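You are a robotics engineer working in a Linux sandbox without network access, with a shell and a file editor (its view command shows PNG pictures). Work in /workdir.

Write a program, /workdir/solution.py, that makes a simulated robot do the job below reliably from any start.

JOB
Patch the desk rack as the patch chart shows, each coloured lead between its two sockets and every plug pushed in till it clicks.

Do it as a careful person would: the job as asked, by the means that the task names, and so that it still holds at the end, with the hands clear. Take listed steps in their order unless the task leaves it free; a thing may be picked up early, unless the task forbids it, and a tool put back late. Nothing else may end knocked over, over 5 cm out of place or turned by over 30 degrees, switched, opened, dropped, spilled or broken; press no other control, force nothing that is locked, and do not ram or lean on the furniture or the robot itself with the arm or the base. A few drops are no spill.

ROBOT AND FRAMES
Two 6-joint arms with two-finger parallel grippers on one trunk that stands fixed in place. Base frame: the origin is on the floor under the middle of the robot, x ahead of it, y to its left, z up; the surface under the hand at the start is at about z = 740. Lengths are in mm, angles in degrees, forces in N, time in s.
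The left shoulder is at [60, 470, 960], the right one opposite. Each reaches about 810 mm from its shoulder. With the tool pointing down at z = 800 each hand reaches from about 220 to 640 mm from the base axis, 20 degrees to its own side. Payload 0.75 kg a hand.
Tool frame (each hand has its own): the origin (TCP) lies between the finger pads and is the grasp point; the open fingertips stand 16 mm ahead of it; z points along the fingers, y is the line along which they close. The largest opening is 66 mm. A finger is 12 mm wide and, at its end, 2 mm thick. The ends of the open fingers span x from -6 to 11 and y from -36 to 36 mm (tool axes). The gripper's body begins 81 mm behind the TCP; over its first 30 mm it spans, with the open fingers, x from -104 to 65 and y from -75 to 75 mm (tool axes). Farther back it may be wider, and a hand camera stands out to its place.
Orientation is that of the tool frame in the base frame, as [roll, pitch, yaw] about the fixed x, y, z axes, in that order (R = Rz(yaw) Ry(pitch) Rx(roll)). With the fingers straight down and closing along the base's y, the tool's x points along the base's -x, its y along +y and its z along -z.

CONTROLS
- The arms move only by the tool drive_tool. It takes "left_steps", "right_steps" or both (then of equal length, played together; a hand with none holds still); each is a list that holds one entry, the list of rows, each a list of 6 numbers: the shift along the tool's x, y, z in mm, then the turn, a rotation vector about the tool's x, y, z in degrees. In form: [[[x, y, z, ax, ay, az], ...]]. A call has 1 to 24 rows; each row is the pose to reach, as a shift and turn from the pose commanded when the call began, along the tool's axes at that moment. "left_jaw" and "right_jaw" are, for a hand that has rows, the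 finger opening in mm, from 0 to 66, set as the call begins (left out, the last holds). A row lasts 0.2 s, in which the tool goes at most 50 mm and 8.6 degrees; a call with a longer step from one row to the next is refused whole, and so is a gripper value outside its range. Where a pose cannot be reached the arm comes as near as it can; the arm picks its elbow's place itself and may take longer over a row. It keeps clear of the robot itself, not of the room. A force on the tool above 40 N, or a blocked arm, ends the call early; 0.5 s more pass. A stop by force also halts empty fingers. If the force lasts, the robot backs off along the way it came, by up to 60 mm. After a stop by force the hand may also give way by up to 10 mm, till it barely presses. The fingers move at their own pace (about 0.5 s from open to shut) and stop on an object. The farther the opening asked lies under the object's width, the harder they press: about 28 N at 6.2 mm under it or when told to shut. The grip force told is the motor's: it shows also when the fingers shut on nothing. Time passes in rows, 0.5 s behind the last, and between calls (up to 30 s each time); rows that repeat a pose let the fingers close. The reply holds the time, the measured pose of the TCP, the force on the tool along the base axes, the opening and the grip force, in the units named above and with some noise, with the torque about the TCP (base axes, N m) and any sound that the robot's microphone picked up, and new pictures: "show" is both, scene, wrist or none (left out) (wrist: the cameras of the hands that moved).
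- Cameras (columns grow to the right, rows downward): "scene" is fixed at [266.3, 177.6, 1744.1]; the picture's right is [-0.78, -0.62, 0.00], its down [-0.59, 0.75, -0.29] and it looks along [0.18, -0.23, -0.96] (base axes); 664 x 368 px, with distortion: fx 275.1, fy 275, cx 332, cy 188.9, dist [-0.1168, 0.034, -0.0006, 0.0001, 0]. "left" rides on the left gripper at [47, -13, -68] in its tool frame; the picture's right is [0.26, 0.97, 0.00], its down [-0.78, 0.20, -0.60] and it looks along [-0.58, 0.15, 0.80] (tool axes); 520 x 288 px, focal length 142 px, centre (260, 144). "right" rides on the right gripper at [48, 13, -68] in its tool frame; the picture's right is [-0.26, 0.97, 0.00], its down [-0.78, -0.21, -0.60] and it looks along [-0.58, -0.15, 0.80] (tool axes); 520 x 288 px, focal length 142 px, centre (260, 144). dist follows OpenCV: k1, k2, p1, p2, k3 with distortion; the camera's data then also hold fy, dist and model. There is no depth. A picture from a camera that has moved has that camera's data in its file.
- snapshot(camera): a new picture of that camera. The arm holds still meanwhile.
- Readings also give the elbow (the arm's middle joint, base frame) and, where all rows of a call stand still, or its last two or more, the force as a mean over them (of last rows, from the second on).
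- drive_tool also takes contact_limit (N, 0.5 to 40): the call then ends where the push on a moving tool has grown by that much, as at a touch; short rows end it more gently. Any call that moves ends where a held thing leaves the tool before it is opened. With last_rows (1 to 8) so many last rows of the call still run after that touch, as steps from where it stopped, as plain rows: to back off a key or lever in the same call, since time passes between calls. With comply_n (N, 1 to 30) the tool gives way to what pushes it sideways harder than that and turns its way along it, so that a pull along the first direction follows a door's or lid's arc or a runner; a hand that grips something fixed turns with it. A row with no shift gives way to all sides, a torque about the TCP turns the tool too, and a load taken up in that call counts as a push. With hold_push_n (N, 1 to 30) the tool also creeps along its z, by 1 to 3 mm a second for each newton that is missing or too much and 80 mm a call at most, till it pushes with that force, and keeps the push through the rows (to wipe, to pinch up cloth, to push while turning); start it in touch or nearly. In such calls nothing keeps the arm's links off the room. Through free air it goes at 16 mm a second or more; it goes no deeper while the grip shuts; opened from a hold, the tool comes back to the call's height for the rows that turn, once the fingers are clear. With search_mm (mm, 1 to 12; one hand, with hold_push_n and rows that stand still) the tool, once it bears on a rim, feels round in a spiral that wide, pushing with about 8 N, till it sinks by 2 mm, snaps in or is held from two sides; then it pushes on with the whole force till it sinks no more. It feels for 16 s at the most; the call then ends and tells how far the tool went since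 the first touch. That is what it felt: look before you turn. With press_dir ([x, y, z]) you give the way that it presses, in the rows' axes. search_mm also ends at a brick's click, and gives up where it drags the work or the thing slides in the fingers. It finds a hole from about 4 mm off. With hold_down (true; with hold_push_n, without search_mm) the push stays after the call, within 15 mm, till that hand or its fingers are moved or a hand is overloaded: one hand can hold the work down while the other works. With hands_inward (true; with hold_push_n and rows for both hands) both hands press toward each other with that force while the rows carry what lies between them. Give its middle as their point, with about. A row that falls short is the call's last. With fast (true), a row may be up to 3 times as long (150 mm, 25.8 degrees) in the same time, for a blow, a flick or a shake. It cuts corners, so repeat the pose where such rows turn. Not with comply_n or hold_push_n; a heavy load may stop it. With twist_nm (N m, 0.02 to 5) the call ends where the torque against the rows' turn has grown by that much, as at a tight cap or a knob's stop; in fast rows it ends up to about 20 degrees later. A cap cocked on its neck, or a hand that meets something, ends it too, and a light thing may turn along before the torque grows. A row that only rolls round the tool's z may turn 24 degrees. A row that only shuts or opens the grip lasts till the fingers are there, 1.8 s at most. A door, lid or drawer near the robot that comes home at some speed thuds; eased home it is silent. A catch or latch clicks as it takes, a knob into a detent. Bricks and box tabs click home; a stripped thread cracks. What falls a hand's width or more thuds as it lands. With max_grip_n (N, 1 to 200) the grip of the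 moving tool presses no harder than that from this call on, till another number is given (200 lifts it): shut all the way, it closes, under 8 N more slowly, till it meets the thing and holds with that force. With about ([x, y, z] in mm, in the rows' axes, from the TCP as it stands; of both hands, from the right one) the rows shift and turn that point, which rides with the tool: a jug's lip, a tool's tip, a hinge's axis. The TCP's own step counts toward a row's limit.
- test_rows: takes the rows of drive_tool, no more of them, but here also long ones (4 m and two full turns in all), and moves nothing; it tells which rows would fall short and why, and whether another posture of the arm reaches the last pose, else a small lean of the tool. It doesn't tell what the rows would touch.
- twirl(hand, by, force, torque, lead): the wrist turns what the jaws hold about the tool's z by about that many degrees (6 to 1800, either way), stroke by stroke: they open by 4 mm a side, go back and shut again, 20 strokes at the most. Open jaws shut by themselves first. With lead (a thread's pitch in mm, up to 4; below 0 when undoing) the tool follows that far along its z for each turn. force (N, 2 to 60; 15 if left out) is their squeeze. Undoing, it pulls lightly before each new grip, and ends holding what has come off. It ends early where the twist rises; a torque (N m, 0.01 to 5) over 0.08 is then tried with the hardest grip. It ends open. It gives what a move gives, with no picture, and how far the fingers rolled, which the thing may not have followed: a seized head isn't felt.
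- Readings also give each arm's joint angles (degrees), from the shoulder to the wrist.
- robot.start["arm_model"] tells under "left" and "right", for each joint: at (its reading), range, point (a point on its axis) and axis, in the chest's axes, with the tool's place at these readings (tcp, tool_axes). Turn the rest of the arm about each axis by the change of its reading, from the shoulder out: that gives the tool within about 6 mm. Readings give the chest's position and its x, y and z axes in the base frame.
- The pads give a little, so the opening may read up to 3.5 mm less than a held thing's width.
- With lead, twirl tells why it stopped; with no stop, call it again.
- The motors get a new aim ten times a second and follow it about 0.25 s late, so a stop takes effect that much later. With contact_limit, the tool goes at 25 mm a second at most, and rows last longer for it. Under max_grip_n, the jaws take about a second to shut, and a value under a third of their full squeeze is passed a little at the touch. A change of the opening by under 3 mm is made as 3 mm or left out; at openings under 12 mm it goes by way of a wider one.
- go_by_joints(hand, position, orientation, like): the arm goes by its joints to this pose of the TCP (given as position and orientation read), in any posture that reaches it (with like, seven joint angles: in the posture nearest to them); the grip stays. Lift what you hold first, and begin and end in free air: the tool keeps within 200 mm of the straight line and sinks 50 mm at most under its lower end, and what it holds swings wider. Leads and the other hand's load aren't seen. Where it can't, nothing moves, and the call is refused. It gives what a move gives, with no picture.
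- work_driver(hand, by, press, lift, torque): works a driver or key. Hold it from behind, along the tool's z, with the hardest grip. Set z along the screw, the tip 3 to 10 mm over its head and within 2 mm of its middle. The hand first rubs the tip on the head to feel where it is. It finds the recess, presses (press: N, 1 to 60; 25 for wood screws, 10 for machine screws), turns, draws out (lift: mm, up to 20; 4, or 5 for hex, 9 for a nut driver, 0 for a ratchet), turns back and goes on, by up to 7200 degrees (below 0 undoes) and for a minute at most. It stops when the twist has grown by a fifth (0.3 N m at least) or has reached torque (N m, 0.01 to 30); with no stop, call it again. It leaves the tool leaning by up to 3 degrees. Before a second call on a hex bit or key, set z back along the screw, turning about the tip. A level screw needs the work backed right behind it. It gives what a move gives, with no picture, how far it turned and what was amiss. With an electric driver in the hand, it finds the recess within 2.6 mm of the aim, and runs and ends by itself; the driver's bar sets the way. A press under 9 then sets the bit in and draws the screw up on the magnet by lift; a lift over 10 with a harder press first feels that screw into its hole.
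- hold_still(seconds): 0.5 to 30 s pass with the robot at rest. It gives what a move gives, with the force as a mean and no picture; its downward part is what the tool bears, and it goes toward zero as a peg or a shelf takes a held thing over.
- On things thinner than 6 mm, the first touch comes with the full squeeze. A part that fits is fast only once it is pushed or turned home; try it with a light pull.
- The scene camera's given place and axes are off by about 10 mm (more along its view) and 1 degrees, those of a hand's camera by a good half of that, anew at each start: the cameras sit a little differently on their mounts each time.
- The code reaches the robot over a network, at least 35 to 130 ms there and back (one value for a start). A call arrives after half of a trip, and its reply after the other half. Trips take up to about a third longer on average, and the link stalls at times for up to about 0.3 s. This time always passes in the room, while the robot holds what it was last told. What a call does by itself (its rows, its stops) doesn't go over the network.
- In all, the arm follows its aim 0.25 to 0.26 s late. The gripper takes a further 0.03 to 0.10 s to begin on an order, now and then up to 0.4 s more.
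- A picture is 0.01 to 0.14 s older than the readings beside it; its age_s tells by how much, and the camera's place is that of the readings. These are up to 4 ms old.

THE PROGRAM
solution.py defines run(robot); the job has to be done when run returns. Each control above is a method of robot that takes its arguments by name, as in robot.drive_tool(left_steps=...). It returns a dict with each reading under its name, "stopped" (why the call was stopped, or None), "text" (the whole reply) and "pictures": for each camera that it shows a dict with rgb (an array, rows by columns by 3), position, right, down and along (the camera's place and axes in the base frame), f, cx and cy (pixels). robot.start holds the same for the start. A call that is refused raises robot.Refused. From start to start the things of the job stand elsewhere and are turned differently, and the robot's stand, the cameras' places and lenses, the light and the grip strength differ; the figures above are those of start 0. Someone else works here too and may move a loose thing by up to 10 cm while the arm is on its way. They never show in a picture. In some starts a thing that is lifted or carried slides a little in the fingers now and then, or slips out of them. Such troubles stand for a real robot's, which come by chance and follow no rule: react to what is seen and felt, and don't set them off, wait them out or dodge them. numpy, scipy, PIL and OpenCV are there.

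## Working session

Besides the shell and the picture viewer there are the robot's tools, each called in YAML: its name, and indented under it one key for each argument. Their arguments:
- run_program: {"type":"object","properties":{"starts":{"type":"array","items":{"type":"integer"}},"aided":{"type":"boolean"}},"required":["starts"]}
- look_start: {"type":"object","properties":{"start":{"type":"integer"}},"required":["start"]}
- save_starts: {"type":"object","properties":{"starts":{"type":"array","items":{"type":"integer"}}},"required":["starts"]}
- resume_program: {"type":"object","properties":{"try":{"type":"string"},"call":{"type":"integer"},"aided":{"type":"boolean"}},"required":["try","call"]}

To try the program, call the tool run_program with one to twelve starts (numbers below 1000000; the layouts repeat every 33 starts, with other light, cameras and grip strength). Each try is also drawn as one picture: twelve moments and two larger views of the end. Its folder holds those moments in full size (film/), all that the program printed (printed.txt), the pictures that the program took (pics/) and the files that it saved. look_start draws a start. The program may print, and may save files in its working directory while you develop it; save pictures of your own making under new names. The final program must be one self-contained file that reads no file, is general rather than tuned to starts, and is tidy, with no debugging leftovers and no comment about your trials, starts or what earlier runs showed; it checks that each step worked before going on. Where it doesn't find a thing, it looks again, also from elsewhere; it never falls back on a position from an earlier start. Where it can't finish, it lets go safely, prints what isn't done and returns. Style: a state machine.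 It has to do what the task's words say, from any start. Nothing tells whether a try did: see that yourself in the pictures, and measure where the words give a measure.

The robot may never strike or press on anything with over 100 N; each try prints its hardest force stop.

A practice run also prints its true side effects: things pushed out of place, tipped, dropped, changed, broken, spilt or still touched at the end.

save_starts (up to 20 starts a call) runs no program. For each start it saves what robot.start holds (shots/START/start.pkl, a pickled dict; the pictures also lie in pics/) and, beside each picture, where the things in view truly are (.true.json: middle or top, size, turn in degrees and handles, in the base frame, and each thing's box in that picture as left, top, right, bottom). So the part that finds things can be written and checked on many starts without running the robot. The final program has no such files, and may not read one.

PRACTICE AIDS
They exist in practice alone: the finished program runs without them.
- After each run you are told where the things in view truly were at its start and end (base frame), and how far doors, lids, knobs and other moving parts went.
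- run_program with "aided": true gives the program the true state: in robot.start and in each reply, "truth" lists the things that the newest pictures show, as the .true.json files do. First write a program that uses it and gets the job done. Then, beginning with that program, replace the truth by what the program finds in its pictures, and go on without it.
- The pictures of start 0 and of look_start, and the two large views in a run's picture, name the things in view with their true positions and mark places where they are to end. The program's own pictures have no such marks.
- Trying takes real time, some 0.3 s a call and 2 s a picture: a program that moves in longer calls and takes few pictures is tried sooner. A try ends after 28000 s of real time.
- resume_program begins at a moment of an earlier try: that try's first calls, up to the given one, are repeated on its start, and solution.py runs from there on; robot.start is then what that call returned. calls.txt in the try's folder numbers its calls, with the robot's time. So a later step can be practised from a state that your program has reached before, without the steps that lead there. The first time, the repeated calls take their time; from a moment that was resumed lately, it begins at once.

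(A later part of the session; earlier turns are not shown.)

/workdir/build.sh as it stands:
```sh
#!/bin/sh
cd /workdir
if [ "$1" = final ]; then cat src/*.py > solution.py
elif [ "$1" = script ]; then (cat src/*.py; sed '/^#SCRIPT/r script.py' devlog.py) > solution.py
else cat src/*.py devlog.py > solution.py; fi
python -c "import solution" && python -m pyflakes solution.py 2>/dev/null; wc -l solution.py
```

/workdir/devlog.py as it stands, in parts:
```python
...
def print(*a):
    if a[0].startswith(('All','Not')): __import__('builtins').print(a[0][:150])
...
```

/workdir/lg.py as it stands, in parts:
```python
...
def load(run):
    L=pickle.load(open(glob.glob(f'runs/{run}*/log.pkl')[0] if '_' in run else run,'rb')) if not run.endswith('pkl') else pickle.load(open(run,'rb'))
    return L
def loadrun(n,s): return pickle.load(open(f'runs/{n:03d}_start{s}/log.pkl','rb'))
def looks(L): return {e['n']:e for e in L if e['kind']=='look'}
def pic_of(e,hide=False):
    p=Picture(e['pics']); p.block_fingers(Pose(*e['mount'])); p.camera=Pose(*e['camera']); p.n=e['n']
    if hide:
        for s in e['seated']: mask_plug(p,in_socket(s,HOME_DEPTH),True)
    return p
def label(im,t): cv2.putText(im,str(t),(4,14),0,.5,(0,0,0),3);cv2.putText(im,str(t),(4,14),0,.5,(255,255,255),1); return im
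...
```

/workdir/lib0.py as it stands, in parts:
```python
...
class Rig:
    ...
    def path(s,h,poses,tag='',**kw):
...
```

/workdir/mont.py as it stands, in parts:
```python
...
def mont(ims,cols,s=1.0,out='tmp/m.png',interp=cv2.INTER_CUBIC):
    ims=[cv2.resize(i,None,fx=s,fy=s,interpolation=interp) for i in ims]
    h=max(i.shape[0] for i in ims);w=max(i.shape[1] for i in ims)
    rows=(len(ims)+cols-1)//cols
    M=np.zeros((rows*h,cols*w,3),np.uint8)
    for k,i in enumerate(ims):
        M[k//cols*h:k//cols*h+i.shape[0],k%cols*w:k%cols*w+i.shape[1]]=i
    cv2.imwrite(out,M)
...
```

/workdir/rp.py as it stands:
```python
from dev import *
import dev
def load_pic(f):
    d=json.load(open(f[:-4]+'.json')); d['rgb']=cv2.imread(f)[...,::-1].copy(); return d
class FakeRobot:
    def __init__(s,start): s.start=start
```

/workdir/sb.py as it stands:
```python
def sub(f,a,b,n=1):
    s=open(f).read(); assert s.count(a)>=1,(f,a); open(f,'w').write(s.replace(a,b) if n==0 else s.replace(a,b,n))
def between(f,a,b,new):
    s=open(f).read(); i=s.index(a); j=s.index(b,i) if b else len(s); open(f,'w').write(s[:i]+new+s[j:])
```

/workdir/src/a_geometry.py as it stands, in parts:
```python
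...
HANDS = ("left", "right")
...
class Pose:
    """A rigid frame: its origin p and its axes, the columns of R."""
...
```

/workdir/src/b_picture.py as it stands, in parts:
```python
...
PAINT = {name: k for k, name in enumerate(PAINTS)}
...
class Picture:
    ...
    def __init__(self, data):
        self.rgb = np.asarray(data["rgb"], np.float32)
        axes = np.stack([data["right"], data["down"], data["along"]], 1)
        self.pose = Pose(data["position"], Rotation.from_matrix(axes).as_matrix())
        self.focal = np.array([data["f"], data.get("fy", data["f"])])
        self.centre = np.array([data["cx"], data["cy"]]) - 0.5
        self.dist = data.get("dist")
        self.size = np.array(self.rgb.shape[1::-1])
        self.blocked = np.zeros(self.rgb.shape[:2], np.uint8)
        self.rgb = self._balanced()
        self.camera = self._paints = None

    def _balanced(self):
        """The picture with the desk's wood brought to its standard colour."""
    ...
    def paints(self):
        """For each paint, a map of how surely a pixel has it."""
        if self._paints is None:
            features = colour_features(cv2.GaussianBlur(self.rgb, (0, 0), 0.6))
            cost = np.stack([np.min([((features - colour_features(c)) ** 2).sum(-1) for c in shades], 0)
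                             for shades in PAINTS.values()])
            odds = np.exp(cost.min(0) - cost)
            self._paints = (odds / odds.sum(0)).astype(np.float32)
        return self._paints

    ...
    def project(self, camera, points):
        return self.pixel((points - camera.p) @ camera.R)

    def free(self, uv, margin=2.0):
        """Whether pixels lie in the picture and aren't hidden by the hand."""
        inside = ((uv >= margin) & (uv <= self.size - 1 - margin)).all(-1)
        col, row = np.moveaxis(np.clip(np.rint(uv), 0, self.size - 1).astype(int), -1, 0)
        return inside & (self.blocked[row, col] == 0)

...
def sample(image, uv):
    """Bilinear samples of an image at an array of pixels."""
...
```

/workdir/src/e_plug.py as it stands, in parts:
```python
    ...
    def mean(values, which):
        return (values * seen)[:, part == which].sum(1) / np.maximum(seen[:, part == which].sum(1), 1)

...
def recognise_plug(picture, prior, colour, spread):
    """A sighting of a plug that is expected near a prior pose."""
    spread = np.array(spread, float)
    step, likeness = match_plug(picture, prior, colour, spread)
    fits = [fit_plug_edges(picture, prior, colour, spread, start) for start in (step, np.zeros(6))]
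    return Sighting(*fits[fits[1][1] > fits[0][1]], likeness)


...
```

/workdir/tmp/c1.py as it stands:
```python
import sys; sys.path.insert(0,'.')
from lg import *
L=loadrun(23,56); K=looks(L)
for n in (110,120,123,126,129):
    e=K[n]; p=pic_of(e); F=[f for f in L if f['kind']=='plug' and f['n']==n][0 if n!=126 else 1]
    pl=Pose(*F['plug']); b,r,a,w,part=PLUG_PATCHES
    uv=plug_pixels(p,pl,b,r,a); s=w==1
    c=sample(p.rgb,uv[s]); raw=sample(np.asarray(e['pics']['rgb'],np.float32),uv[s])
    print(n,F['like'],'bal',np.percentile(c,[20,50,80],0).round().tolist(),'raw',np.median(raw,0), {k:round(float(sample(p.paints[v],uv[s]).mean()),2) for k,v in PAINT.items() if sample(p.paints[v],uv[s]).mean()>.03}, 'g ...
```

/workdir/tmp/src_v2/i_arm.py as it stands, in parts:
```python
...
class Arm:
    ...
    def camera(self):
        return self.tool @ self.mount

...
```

View /workdir/tmp/m.png

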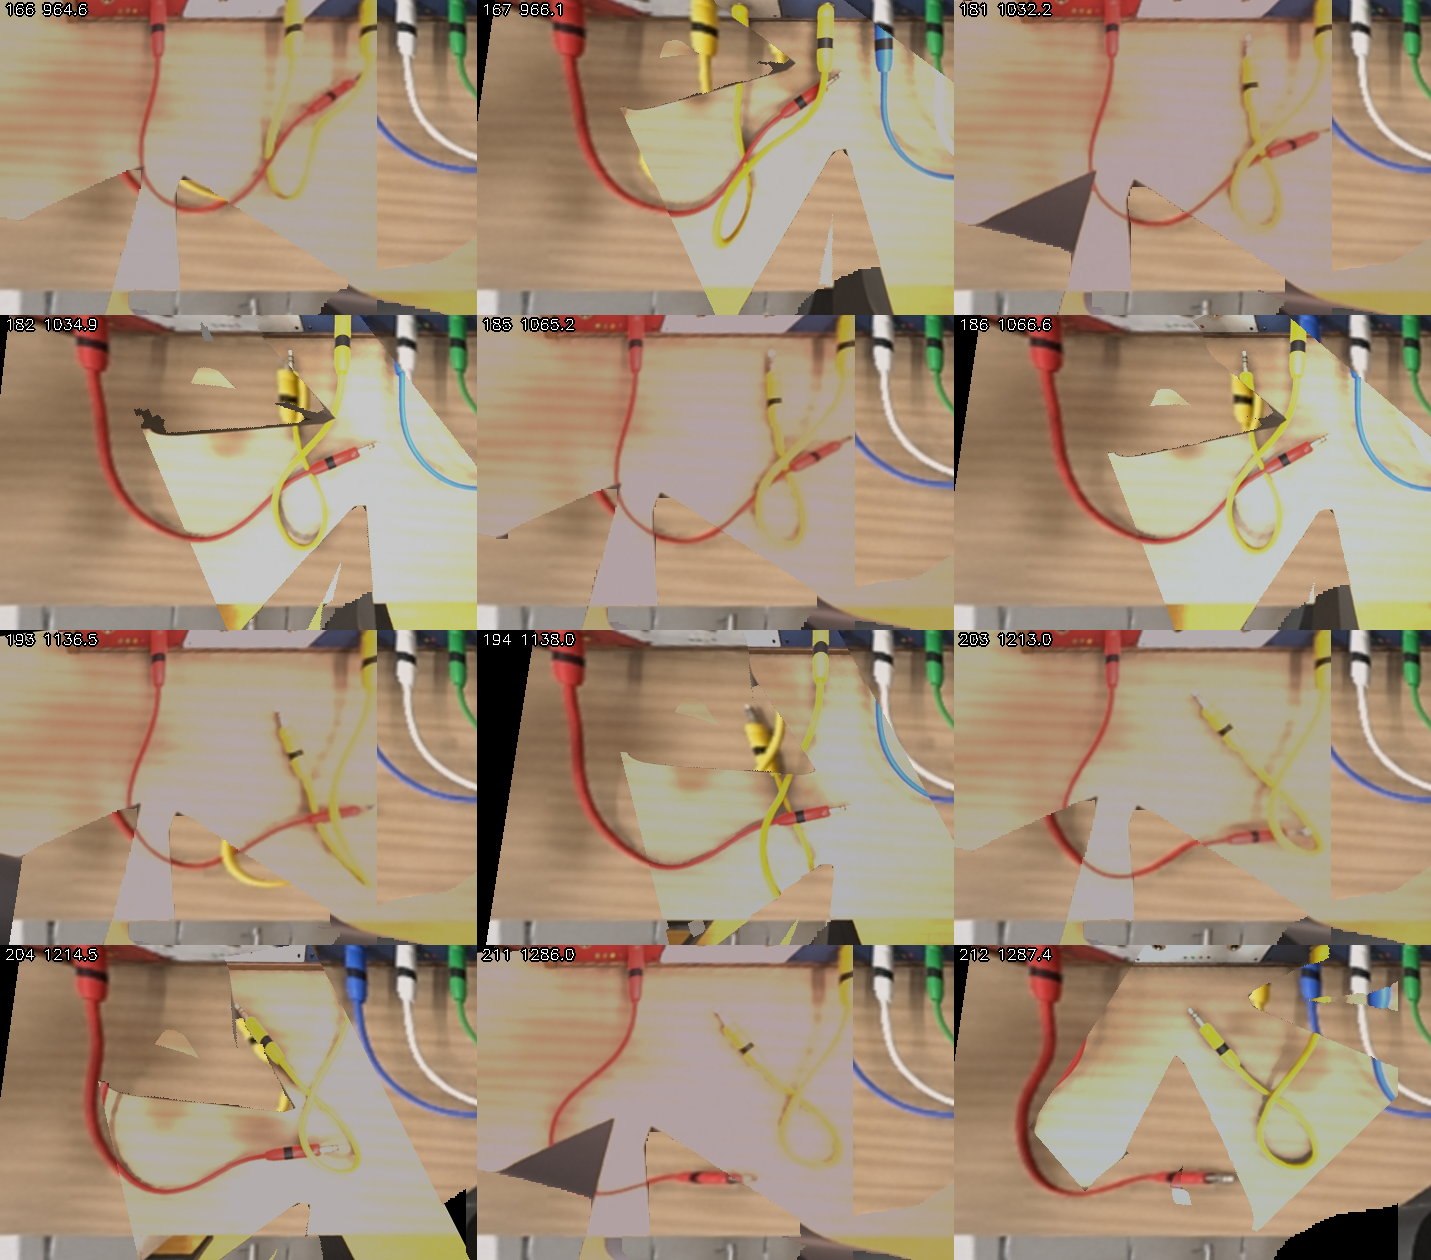

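```bash
cd /workdir; cat > tmp/c3.py <<'E'
import sys; sys.path.insert(0,'.')
from lg import *
grid=np.stack(np.meshgrid(np.arange(-250,-20,5.),np.arange(-450,450,5.),[0.]),-1).reshape(-1,3)
out=[]
for f in sorted(glob.glob('runs/02[0-3]_start*/log.pkl')):
    L=pickle.load(open(f,'rb')); best=(0,0)
    for e in L:
        if e['kind']=='look' and e['state'] in('approach',):
            p=pic_of(e); uv=p.project(p.camera,grid); fr=p.free(uv,0)
            w=p.paints[PAINT['white']]+p.paints[PAINT['yellow']]; o=cv2.morphologyEx(w,cv2.MORPH_OPEN,np.ones((17,17)))
            v=float(sample(o,uv[fr]).mean())
            best=max(best,(v,e['n']))
    out.append((round(best[0],3),f[5:16],best[1]))
for r in sorted(out)[::-1][:16]: print(r)
E
python tmp/c3.py; cat src/j_cables.py | sed -n 1,120p
```

```text
(0.619, '023_start56', 126)
(0.027, '023_start54', 59)
(0.021, '023_start38', 31)
(0.02, '023_start33', 47)
(0.019, '023_start57', 73)
(0.018, '023_start63', 124)
(0.018, '023_start62', 86)
(0.015, '023_start64', 58)
(0.015, '022_start47', 70)
(0.013, '023_start59', 92)
(0.013, '022_start41', 55)
(0.011, '023_start34', 37)
(0.011, '022_start58', 95)
(0.011, '021_start44', 98)
(0.01, '023_start39', 31)
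(0.01, '022_start25', 85)


# ---------------------------------------------------------------- cables

Lead = namedtuple("Lead", "colour first second")       # one that lies on the desk, with the poses of its plugs


def loop_of(lead):
    """About where a lead's loop lies."""
    return (lead.first(-200 * X) + lead.second(-200 * X)) / 2


def close_pairs(loose, colours):
    """The pairs of wholly loose leads, at least one of these colours, whose loops lie close together."""
    plugs = defaultdict(list)
    for colour, plug in loose:
        plugs[colour].append(plug)
    leads = [Lead(colour, *plugs[colour]) for colour in plugs if len(plugs[colour]) == 2]
    return [(a, b) for a, b in combinations(leads, 2)
            if {a.colour, b.colour} & colours and np.linalg.norm(loop_of(a) - loop_of(b)) < 250]


def paint_seen(pictures, colour, points):
    """How surely each point has a colour, in the first of some pictures that has it in view."""
    values = np.full(points.shape[:-1], np.nan)
    for picture in pictures:
        unseen = np.isnan(values)
        if unseen.any():
            uv = picture.project(picture.camera, points[unseen])
            values[unseen] = np.where(picture.free(uv, 0), sample(picture.paints[PAINT[colour]], uv), np.nan)
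    return np.nan_to_num(values, nan=0.3)


def trace_cable(pictures, colour, plug, steps, goal=None):
    """Points 8 mm apart along the cable that leaves a plug on the desk; if a goal is given, they lead there."""
    bends = np.radians([-22, -13, -6, 0, 6, 13, 22])
    paths = plug([[(-86.0, y, 0)] for y in (-6, -3, 0, 3, 6)]) * [1, 1, 0] + 3 * Z
    angles, scores = np.full(5, np.radians(yaw_of(plug) + 180)), -0.3 * np.abs(np.arange(-2, 3))
    for left in range(steps, 0, -1):
        angles = (angles[:, None] + bends).ravel()
        along = np.stack([np.cos(angles), np.sin(angles), 0 * angles], 1)
        paths = np.repeat(paths, len(bends), 0)
        ends = paths[:, -1] + 8 * along
        paths = np.concatenate([paths, ends[:, None]], 1)
        across = ends + np.multiply.outer([-1.5, 0, 1.5], np.cross(Z, along))
        scores = (scores[:, None] - 2.5 * bends ** 2).ravel() + paint_seen(pictures, colour, across).mean(0)
        if goal is not None:
            scores -= np.maximum(np.linalg.norm(ends - goal, axis=1) / 8 - left, 0)
        order = np.argsort(-scores)
        _, distinct = np.unique(np.rint(np.c_[ends[order, :2] / 1.5, 10 * angles[order]]), axis=0, return_index=True)
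        keep = order[np.sort(distinct)[:400]]
        paths, angles, scores = paths[keep], angles[keep], scores[keep]
    return paths[0]


def trace_lead(pictures, colour, first, second):
    """A line along a lead from plug to plug, with a straight piece from each plug to the rack."""
    lines = []
    for start, stop, order in ((first, second, 1), (second, first, -1)):
        line = trace_cable(pictures, colour, start, 50, stop(-70 * X))
        lines.append(line[:np.linalg.norm(line - stop(-88 * X), axis=1).argmin() + 1][::order])
    line = max(lines, key=lambda line: paint_seen(pictures, colour, line).sum())
    barrels = np.array([plug(-55 * X) for plug in (first, second)])
    return np.vstack([barrels[0] * Y, barrels[0], line, barrels[1], barrels[1] * Y])


def crossings(first, second):
    """Where two lines cross, seen from above: for each crossing, the number of points along either line."""
    a, b, offset = np.diff(first, axis=0)[:, None], np.diff(second, axis=0), second[:-1] - first[:-1, None]
    shares = np.stack([np.cross(offset, b)[..., 2], np.cross(offset, a)[..., 2]], -1) / (np.cross(a, b)[..., 2:] + 1e-9)
    inside = ((shares >= 0) & (shares < 1)).all(-1)
    return np.argwhere(inside) + shares[inside]


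def unbroken(pictures, colour, line, place):
    """How surely a lead shows all the way past a place on its line."""
    lengths = np.r_[0, np.linalg.norm(np.diff(line, axis=0), axis=1).cumsum()]
    stops = np.interp(place, np.arange(len(line)), lengths) + np.linspace(-8, 8, 17)
    points = np.stack([np.interp(stops, lengths, row) for row in line.T], 1)
    across = np.cross(Z, unit(points[-1] - points[0]))
    return paint_seen(pictures, colour, points + np.linspace(-2, 2, 5)[:, None, None] * across).max(0).min()


# ---------------------------------------------------------------- how the leads are wound round each other
# For each other lead a plug has a mark, a whole number: along a cable, the mark is mirrored in that of each cable
# it passes under. The spread of the four marks of two leads is their winding, however their slack lies.

APART, CROSSED = 1, 2       # windings; with a higher one two leads are hooked into each other

# A plug: its lead's colour, the middle and half the extent of its barrel along the rack, each arm's costs of
# taking it, its socket once it is in one, its marks, and the leads that were carried across it, its own included.
End = namedtuple("End", "colour y half taking socket marks under", defaults=(None, None, frozenset()))


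def read_marks(pictures, leads):
    """The marks that the plugs of two leads have for the other lead."""
    lines = [trace_lead(pictures, *lead) for lead in leads]
    places = crossings(*lines)
    votes = np.array([unbroken(pictures, leads[0].colour, lines[0], s) - unbroken(pictures, leads[1].colour, lines[1], t)
                      for s, t in places] + [0.0])
    lower = (np.where(np.abs(votes) > 0.4, votes, max(votes, key=abs))[:-1] > 0).astype(int)
    for k, line in enumerate(lines):
        # A plug is lifted on its way to the rack, so it goes over whatever lies there.
        lower[(places[:, k] < 1) | (places[:, k] > len(line) - 2)] = 1 - k

    def piece(k, place):
        return k * (np.sum(lower == 0) + 1) + np.sum(places[lower == k, k] < place)

    rules = np.eye(len(places) + 2)
    for place, k in zip(places, lower):
        before = piece(k, place[k])
        rules[before + 1, before] += 1
        rules[before + 1, piece(1 - k, place[1 - k])] -= 2
    marks = np.linalg.inv(rules)[:, piece(1, 0)] * np.linalg.det(rules)
    return [[round(marks[piece(k, place)]) for place in (0, np.inf)] for k in (0, 1)]


def winding(ends, first, second):
    marks = [end.marks[second if end.colour == first else first] for end in ends if end.colour in (first, second)]
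    return max(marks) - min(marks)
```

```bash
cd /workdir; cat > tmp/c4.py <<'E'
import sys; sys.path.insert(0,'.')
from lg import *
ims=[]
for run,s,ns in ((23,56,(120,205,209,187)),(23,33,(114,119))):
    L=loadrun(run,s); K=looks(L)
    for n in ns:
        p=pic_of(K[n]); w=p.paints[PAINT['white']]; c=p.paints[PAINT['cream']]; y=p.paints[PAINT['yellow']]
        sheen=np.clip((cv2.blur(w+c,(41,41))-0.4)/0.15,0,1)
        ims+= [label(bgr(p,1),n), (np.dstack([w,c,y])*255).astype(np.uint8), (np.dstack([w*(1-sheen),sheen*.4,y])*255).astype(np.uint8)]
mont(ims,3)
E
python tmp/c4.py
```

```text
(no output)
```

View /workdir/tmp/m.png

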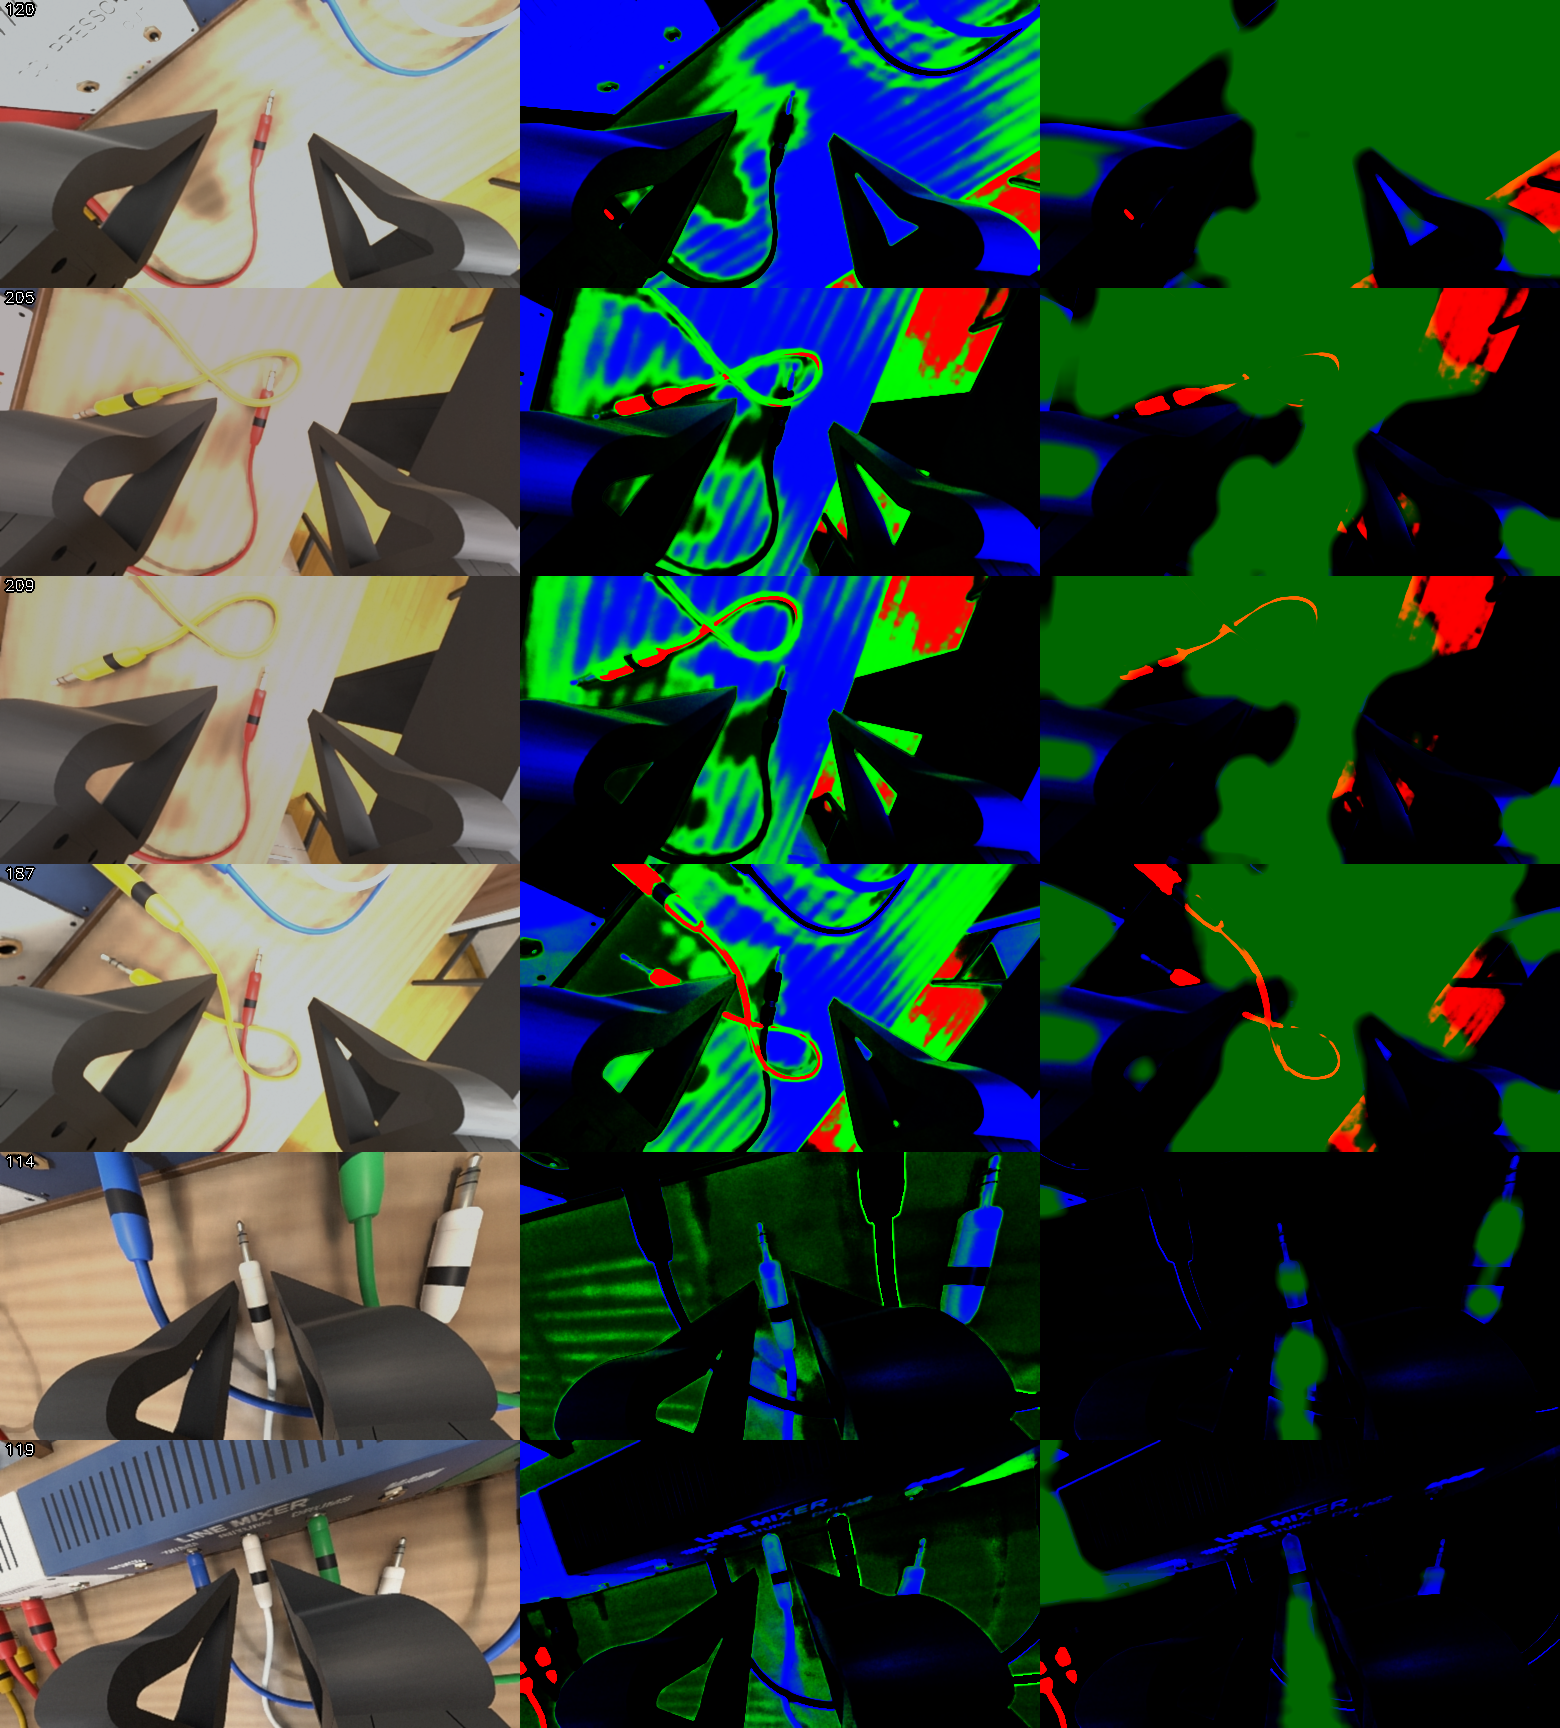

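```bash
cd /workdir; cp -r src src_023; python - <<'E'
from sb import *
sub('src/b_picture.py','''        self.rgb = self._balanced()
''','''        burnt = (self.rgb[..., :2].min(-1) > 228).astype(np.float32)
        self.glare = np.clip(4 * cv2.blur(burnt, (41, 41)) - 0.8, 0, 1)     # where a broad sheen washes colours out
        self.rgb = self._balanced()
''')
sub('src/b_picture.py','''            cost = np.stack([np.min(''','''            features[..., :2] *= 1 + 0.5 * self.glare[..., None]
            cost = np.stack([np.min(''')
E
./build.sh; head -12 rp.py
cat > tmp/c4.py <<'E'
import sys; sys.path.insert(0,'.')
from lg import *
ims=[]
for run,s,ns in ((23,56,(120,205,209,187,166)),(23,54,(59,))):
    L=loadrun(run,s); K=looks(L)
    for n in ns:
        p=pic_of(K[n]); w=p.paints[PAINT['white']]; r=p.paints[PAINT['red']]; y=p.paints[PAINT['yellow']]
        ims+= [label(np.asarray(K[n]['pics']['rgb'])[...,::-1].copy(),n), (np.dstack([w,y,r+y]).clip(0,1)*255).astype(np.uint8), (np.dstack([w*(1-p.glare),p.glare*.4,0*y])*255).astype(np.uint8)]
mont(ims,3)
E
python tmp/c4.py; python tmp/c1.py | cut -c1-30,90-200
```

```text
2479 solution.py
from dev import *
import dev
def load_pic(f):
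    d=json.load(open(f[:-4]+'.json')); d['rgb']=cv2.imread(f)[...,::-1].copy(); return d
class FakeRobot:
    def __init__(s,start): s.start=start
110 0.9197523011269247 bal [[1] raw [244.7  101.74  86.03] {'wood': 0.05, 'red': 0.95} gain [0.7  0.69 0.71]
120 0.4664614075203276 bal [[10]] raw [244.88 124.9  106.41] {'wood': 0.15, 'red': 0.85} gain [0.74 0.76 0.76]
123 0.41306062070614524 bal [[.0]] raw [245.83 124.76 107.76] {'wood': 0.14, 'red': 0.86} gain [0.73 0.75 0.75]
126 0.4570412252855646 bal [[10]] raw [247.   133.48 116.56] {'wood': 0.29, 'red': 0.71} gain [0.72 0.74 0.75]
129 0.45153429828089714 bal [[.0]] raw [244.95 120.45 104.35] {'wood': 0.15, 'red': 0.85} gain [0.74 0.75 0.76]
```

View /workdir/tmp/m.png

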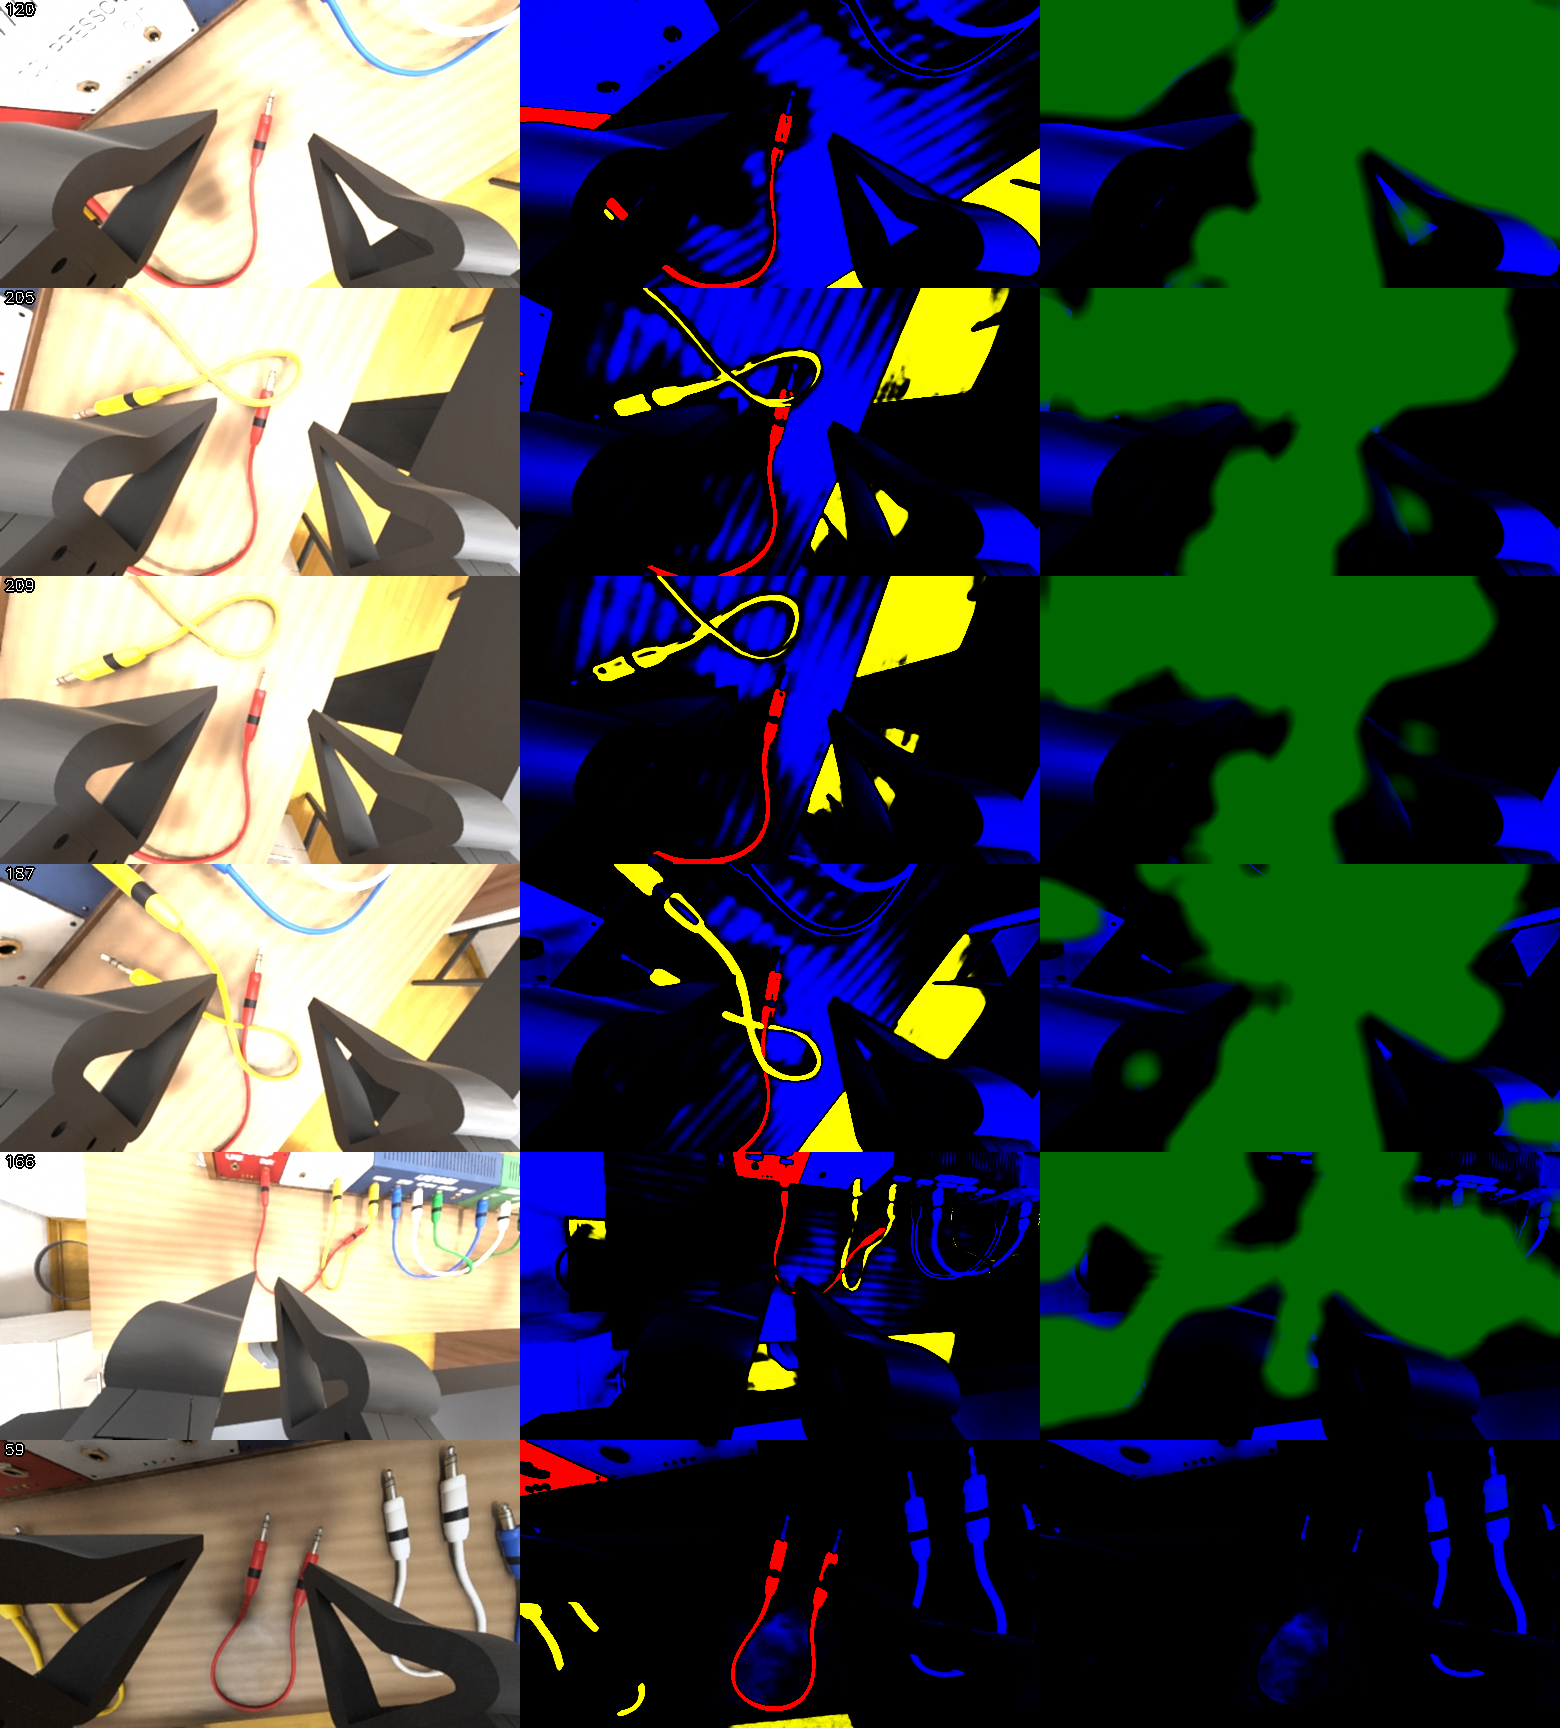

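```bash
cd /workdir; python - <<'E'
from sb import *
sub('src/b_picture.py','''        burnt = (self.rgb[..., :2].min(-1) > 228).astype(np.float32)
        self.glare = np.clip(4 * cv2.blur(burnt, (41, 41)) - 0.8, 0, 1)     # where a broad sheen washes colours out
''','''        burnt = (self.rgb.min(-1) > 205).astype(np.float32)
        self.glare = np.clip(5 * cv2.blur(burnt, (61, 61)) - 1.25, 0, 1)     # where too much light washes colours out
''')
E
./build.sh; python tmp/c1.py | cut -c1-30,90-200
cat > tmp/c5.py <<'E'
import sys; sys.path.insert(0,'.')
from lg import *
grid=np.stack(np.meshgrid(np.arange(-200,-20,8.),np.arange(-450,450,8.),[0.]),-1).reshape(-1,3)
out=[]
for f in sorted(glob.glob('runs/02[0-3]_start*/log.pkl')):
    L=pickle.load(open(f,'rb'))
    for h in HANDS:
        v=[]
        for e in L:
            if e['kind']=='look' and e['state'] in('approach','survey') and e['h']==h:
                p=pic_of(e); uv=p.project(p.camera,grid); fr=p.free(uv,0)
                v.append(np.median(sample(np.asarray(e['pics']['rgb'],np.float32),uv[fr])[:,1]))
        out.append((int(np.median(v)),int(np.max(v)),f[5:16],h[0]))
out.sort(); print(len(out),[o[0] for o in out]); print(out[-8:]); print(out[:4])
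L=loadrun(23,56)
print([(e['n'],e['h'][0],e['state'],round(e['like'],2),e['agree']) for e in L if e['kind']=='plug' and e['colour']=='white'])
E
python tmp/c5.py
```

```text
2479 solution.py
110 0.9197523011269247 bal [[1] raw [244.7  101.74  86.03] {'wood': 0.08, 'red': 0.92} gain [0.7  0.69 0.71]
120 0.4664614075203276 bal [[10]] raw [244.88 124.9  106.41] {'wood': 0.18, 'red': 0.82} gain [0.74 0.76 0.76]
123 0.41306062070614524 bal [[.0]] raw [245.83 124.76 107.76] {'wood': 0.15, 'red': 0.85} gain [0.73 0.75 0.75]
126 0.4570412252855646 bal [[10]] raw [247.   133.48 116.56] {'wood': 0.29, 'red': 0.71} gain [0.72 0.74 0.75]
129 0.45153429828089714 bal [[.0]] raw [244.95 120.45 104.35] {'wood': 0.18, 'red': 0.82} gain [0.74 0.75 0.76]
52 [104, 110, 113, 113, 114, 115, 119, 120, 121, 122, 125, 125, 126, 126, 126, 127, 127, 127, 128, 128, 131, 132, 133, 133, 133, 134, 136, 137, 137, 138, 140, 141, 141, 141, 142, 143, 144, 144, 146, 147, 149, 149, 149, 150, 151, 155, 157, 164, 167, 170, 181, 254]
[(151, 176, '022_start47', 'l'), (155, 167, '023_start38', 'r'), (157, 170, '022_start25', 'r'), (164, 178, '022_start48', 'r'), (167, 186, '022_start25', 'l'), (170, 184, '023_start33', 'r'), (181, 213, '022_start48', 'l'), (254, 254, '023_start56', 'l')]
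[(104, 112, '023_start63', 'r'), (110, 126, '023_start63', 'l'), (113, 126, '023_start64', 'l'), (113, 131, '023_start57', 'l')]
[(27, 'r', 'approach', 0.76, 77), (27, 'r', 'approach', 0.6, 49), (28, 'r', 'grasp', 0.71, 83), (28, 'r', 'grasp', 0.54, 49), (29, 'r', 'grasp', 0.74, 83), (30, 'r', 'lift', 0.71, 61), (33, 'r', 'approach', 0.79, 80), (33, 'r', 'approach', 0.59, 50), (34, 'r', 'grasp', 0.72, 82), (34, 'r', 'grasp', 0.54, 50), (35, 'r', 'grasp', 0.77, 78), (36, 'r', 'lift', 0.73, 67), (37, 'r', 'enter', 0.71, 62), (38, 'r', 'enter', 0.72, 62), (39, 'r', 'enter', 0.71, 67), (40, 'r', 'release', 0.68, 76), (40, 'r', 'release', 0.7, 76), (63, 'r', 'approach', 0.8, 76), (63, 'r', 'approach', 0.62, 54), (64, 'r', 'grasp', 0.76, 82), (64, 'r', 'grasp', 0.59, 50), (65, 'r', 'grasp', 0.75, 81), (66, 'r', 'lift', 0.72, 67), (67, 'r', 'enter', 0.8, 57), (68, 'r', 'enter', 0.81, 55), (69, 'r', 'enter', 0.81, 54), (70, 'r', 'release', 0.75, 73), (70, 'r', 'release', 0.77, 72), (176, 'r', 'inspect', 0.65, 76), (176, 'r', 'inspect', 0.65, 75), (179, 'r', 'inspect', 0.74, 69), (179, 'r', 'inspect', 0.74, 73), (230, 'r', 'inspect', 0.64, 71), (230, 'r', 'inspect', 0.64, 71), (233, 'r', 'inspect', 0.73, 71), (233, 'r', 'inspect', 0.73, 69)]
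```

```bash
cd /workdir; cat > tmp/c6.py <<'E'
import sys; sys.path.insert(0,'.')
from lg import *
L=loadrun(23,56); K=looks(L)
lo=[e for e in L if e['kind']=='loose'][0]
W=[Pose(*p) for c,p in lo['loose'] if c=='white']; print([w.p for w in W],lo['views'])
ims=[]
for n,e in K.items():
    if e['h']=='left' and n<27:
        p=pic_of(e); res=[]
        for w in W:
            uv=p.project(p.camera,w(-50*X))
            if p.free(uv,15):
                s=recognise_plug(p,w,'white',[6,5,2,.1,3,6]); res.append((round(s.likeness,2),s.agreeing,round(float(sample(p.glare,uv[None])[0]),1),round(np.linalg.norm(p.camera.p-w(-50*X)))))
        if res: print(n,e['state'],res); ims.append(label(np.asarray(e['pics']['rgb'])[...,::-1].copy(),n))
mont(ims[-6:],3)
E
python tmp/c6.py
```

```text
[array([-74.79,   3.22,   6.8 ]), array([-93.62,  51.52,   6.8 ])] [15, 16]
1 calibrate [(0.04, 30, 1.0, 454)]
3 calibrate [(0.53, 39, 1.0, 316), (0.56, 24, 1.0, 277)]
4 calibrate [(0.5, 37, 1.0, 439)]
6 calibrate [(0.59, 30, 1.0, 460), (0.6, 29, 1.0, 419)]
12 read_chart [(0.47, 29, 1.0, 461), (0.53, 29, 1.0, 419)]
15 survey [(0.37, 29, 1.0, 460), (0.44, 29, 1.0, 419)]
18 study_leads [(0.74, 32, 1.0, 381), (0.62, 35, 1.0, 337)]
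19 study_leads [(0.51, 37, 1.0, 293), (0.53, 34, 1.0, 253)]
20 study_leads [(0.48, 39, 1.0, 220), (0.65, 43, 1.0, 190)]
25 survey [(0.44, 29, 1.0, 462), (0.5, 29, 1.0, 421)]
```

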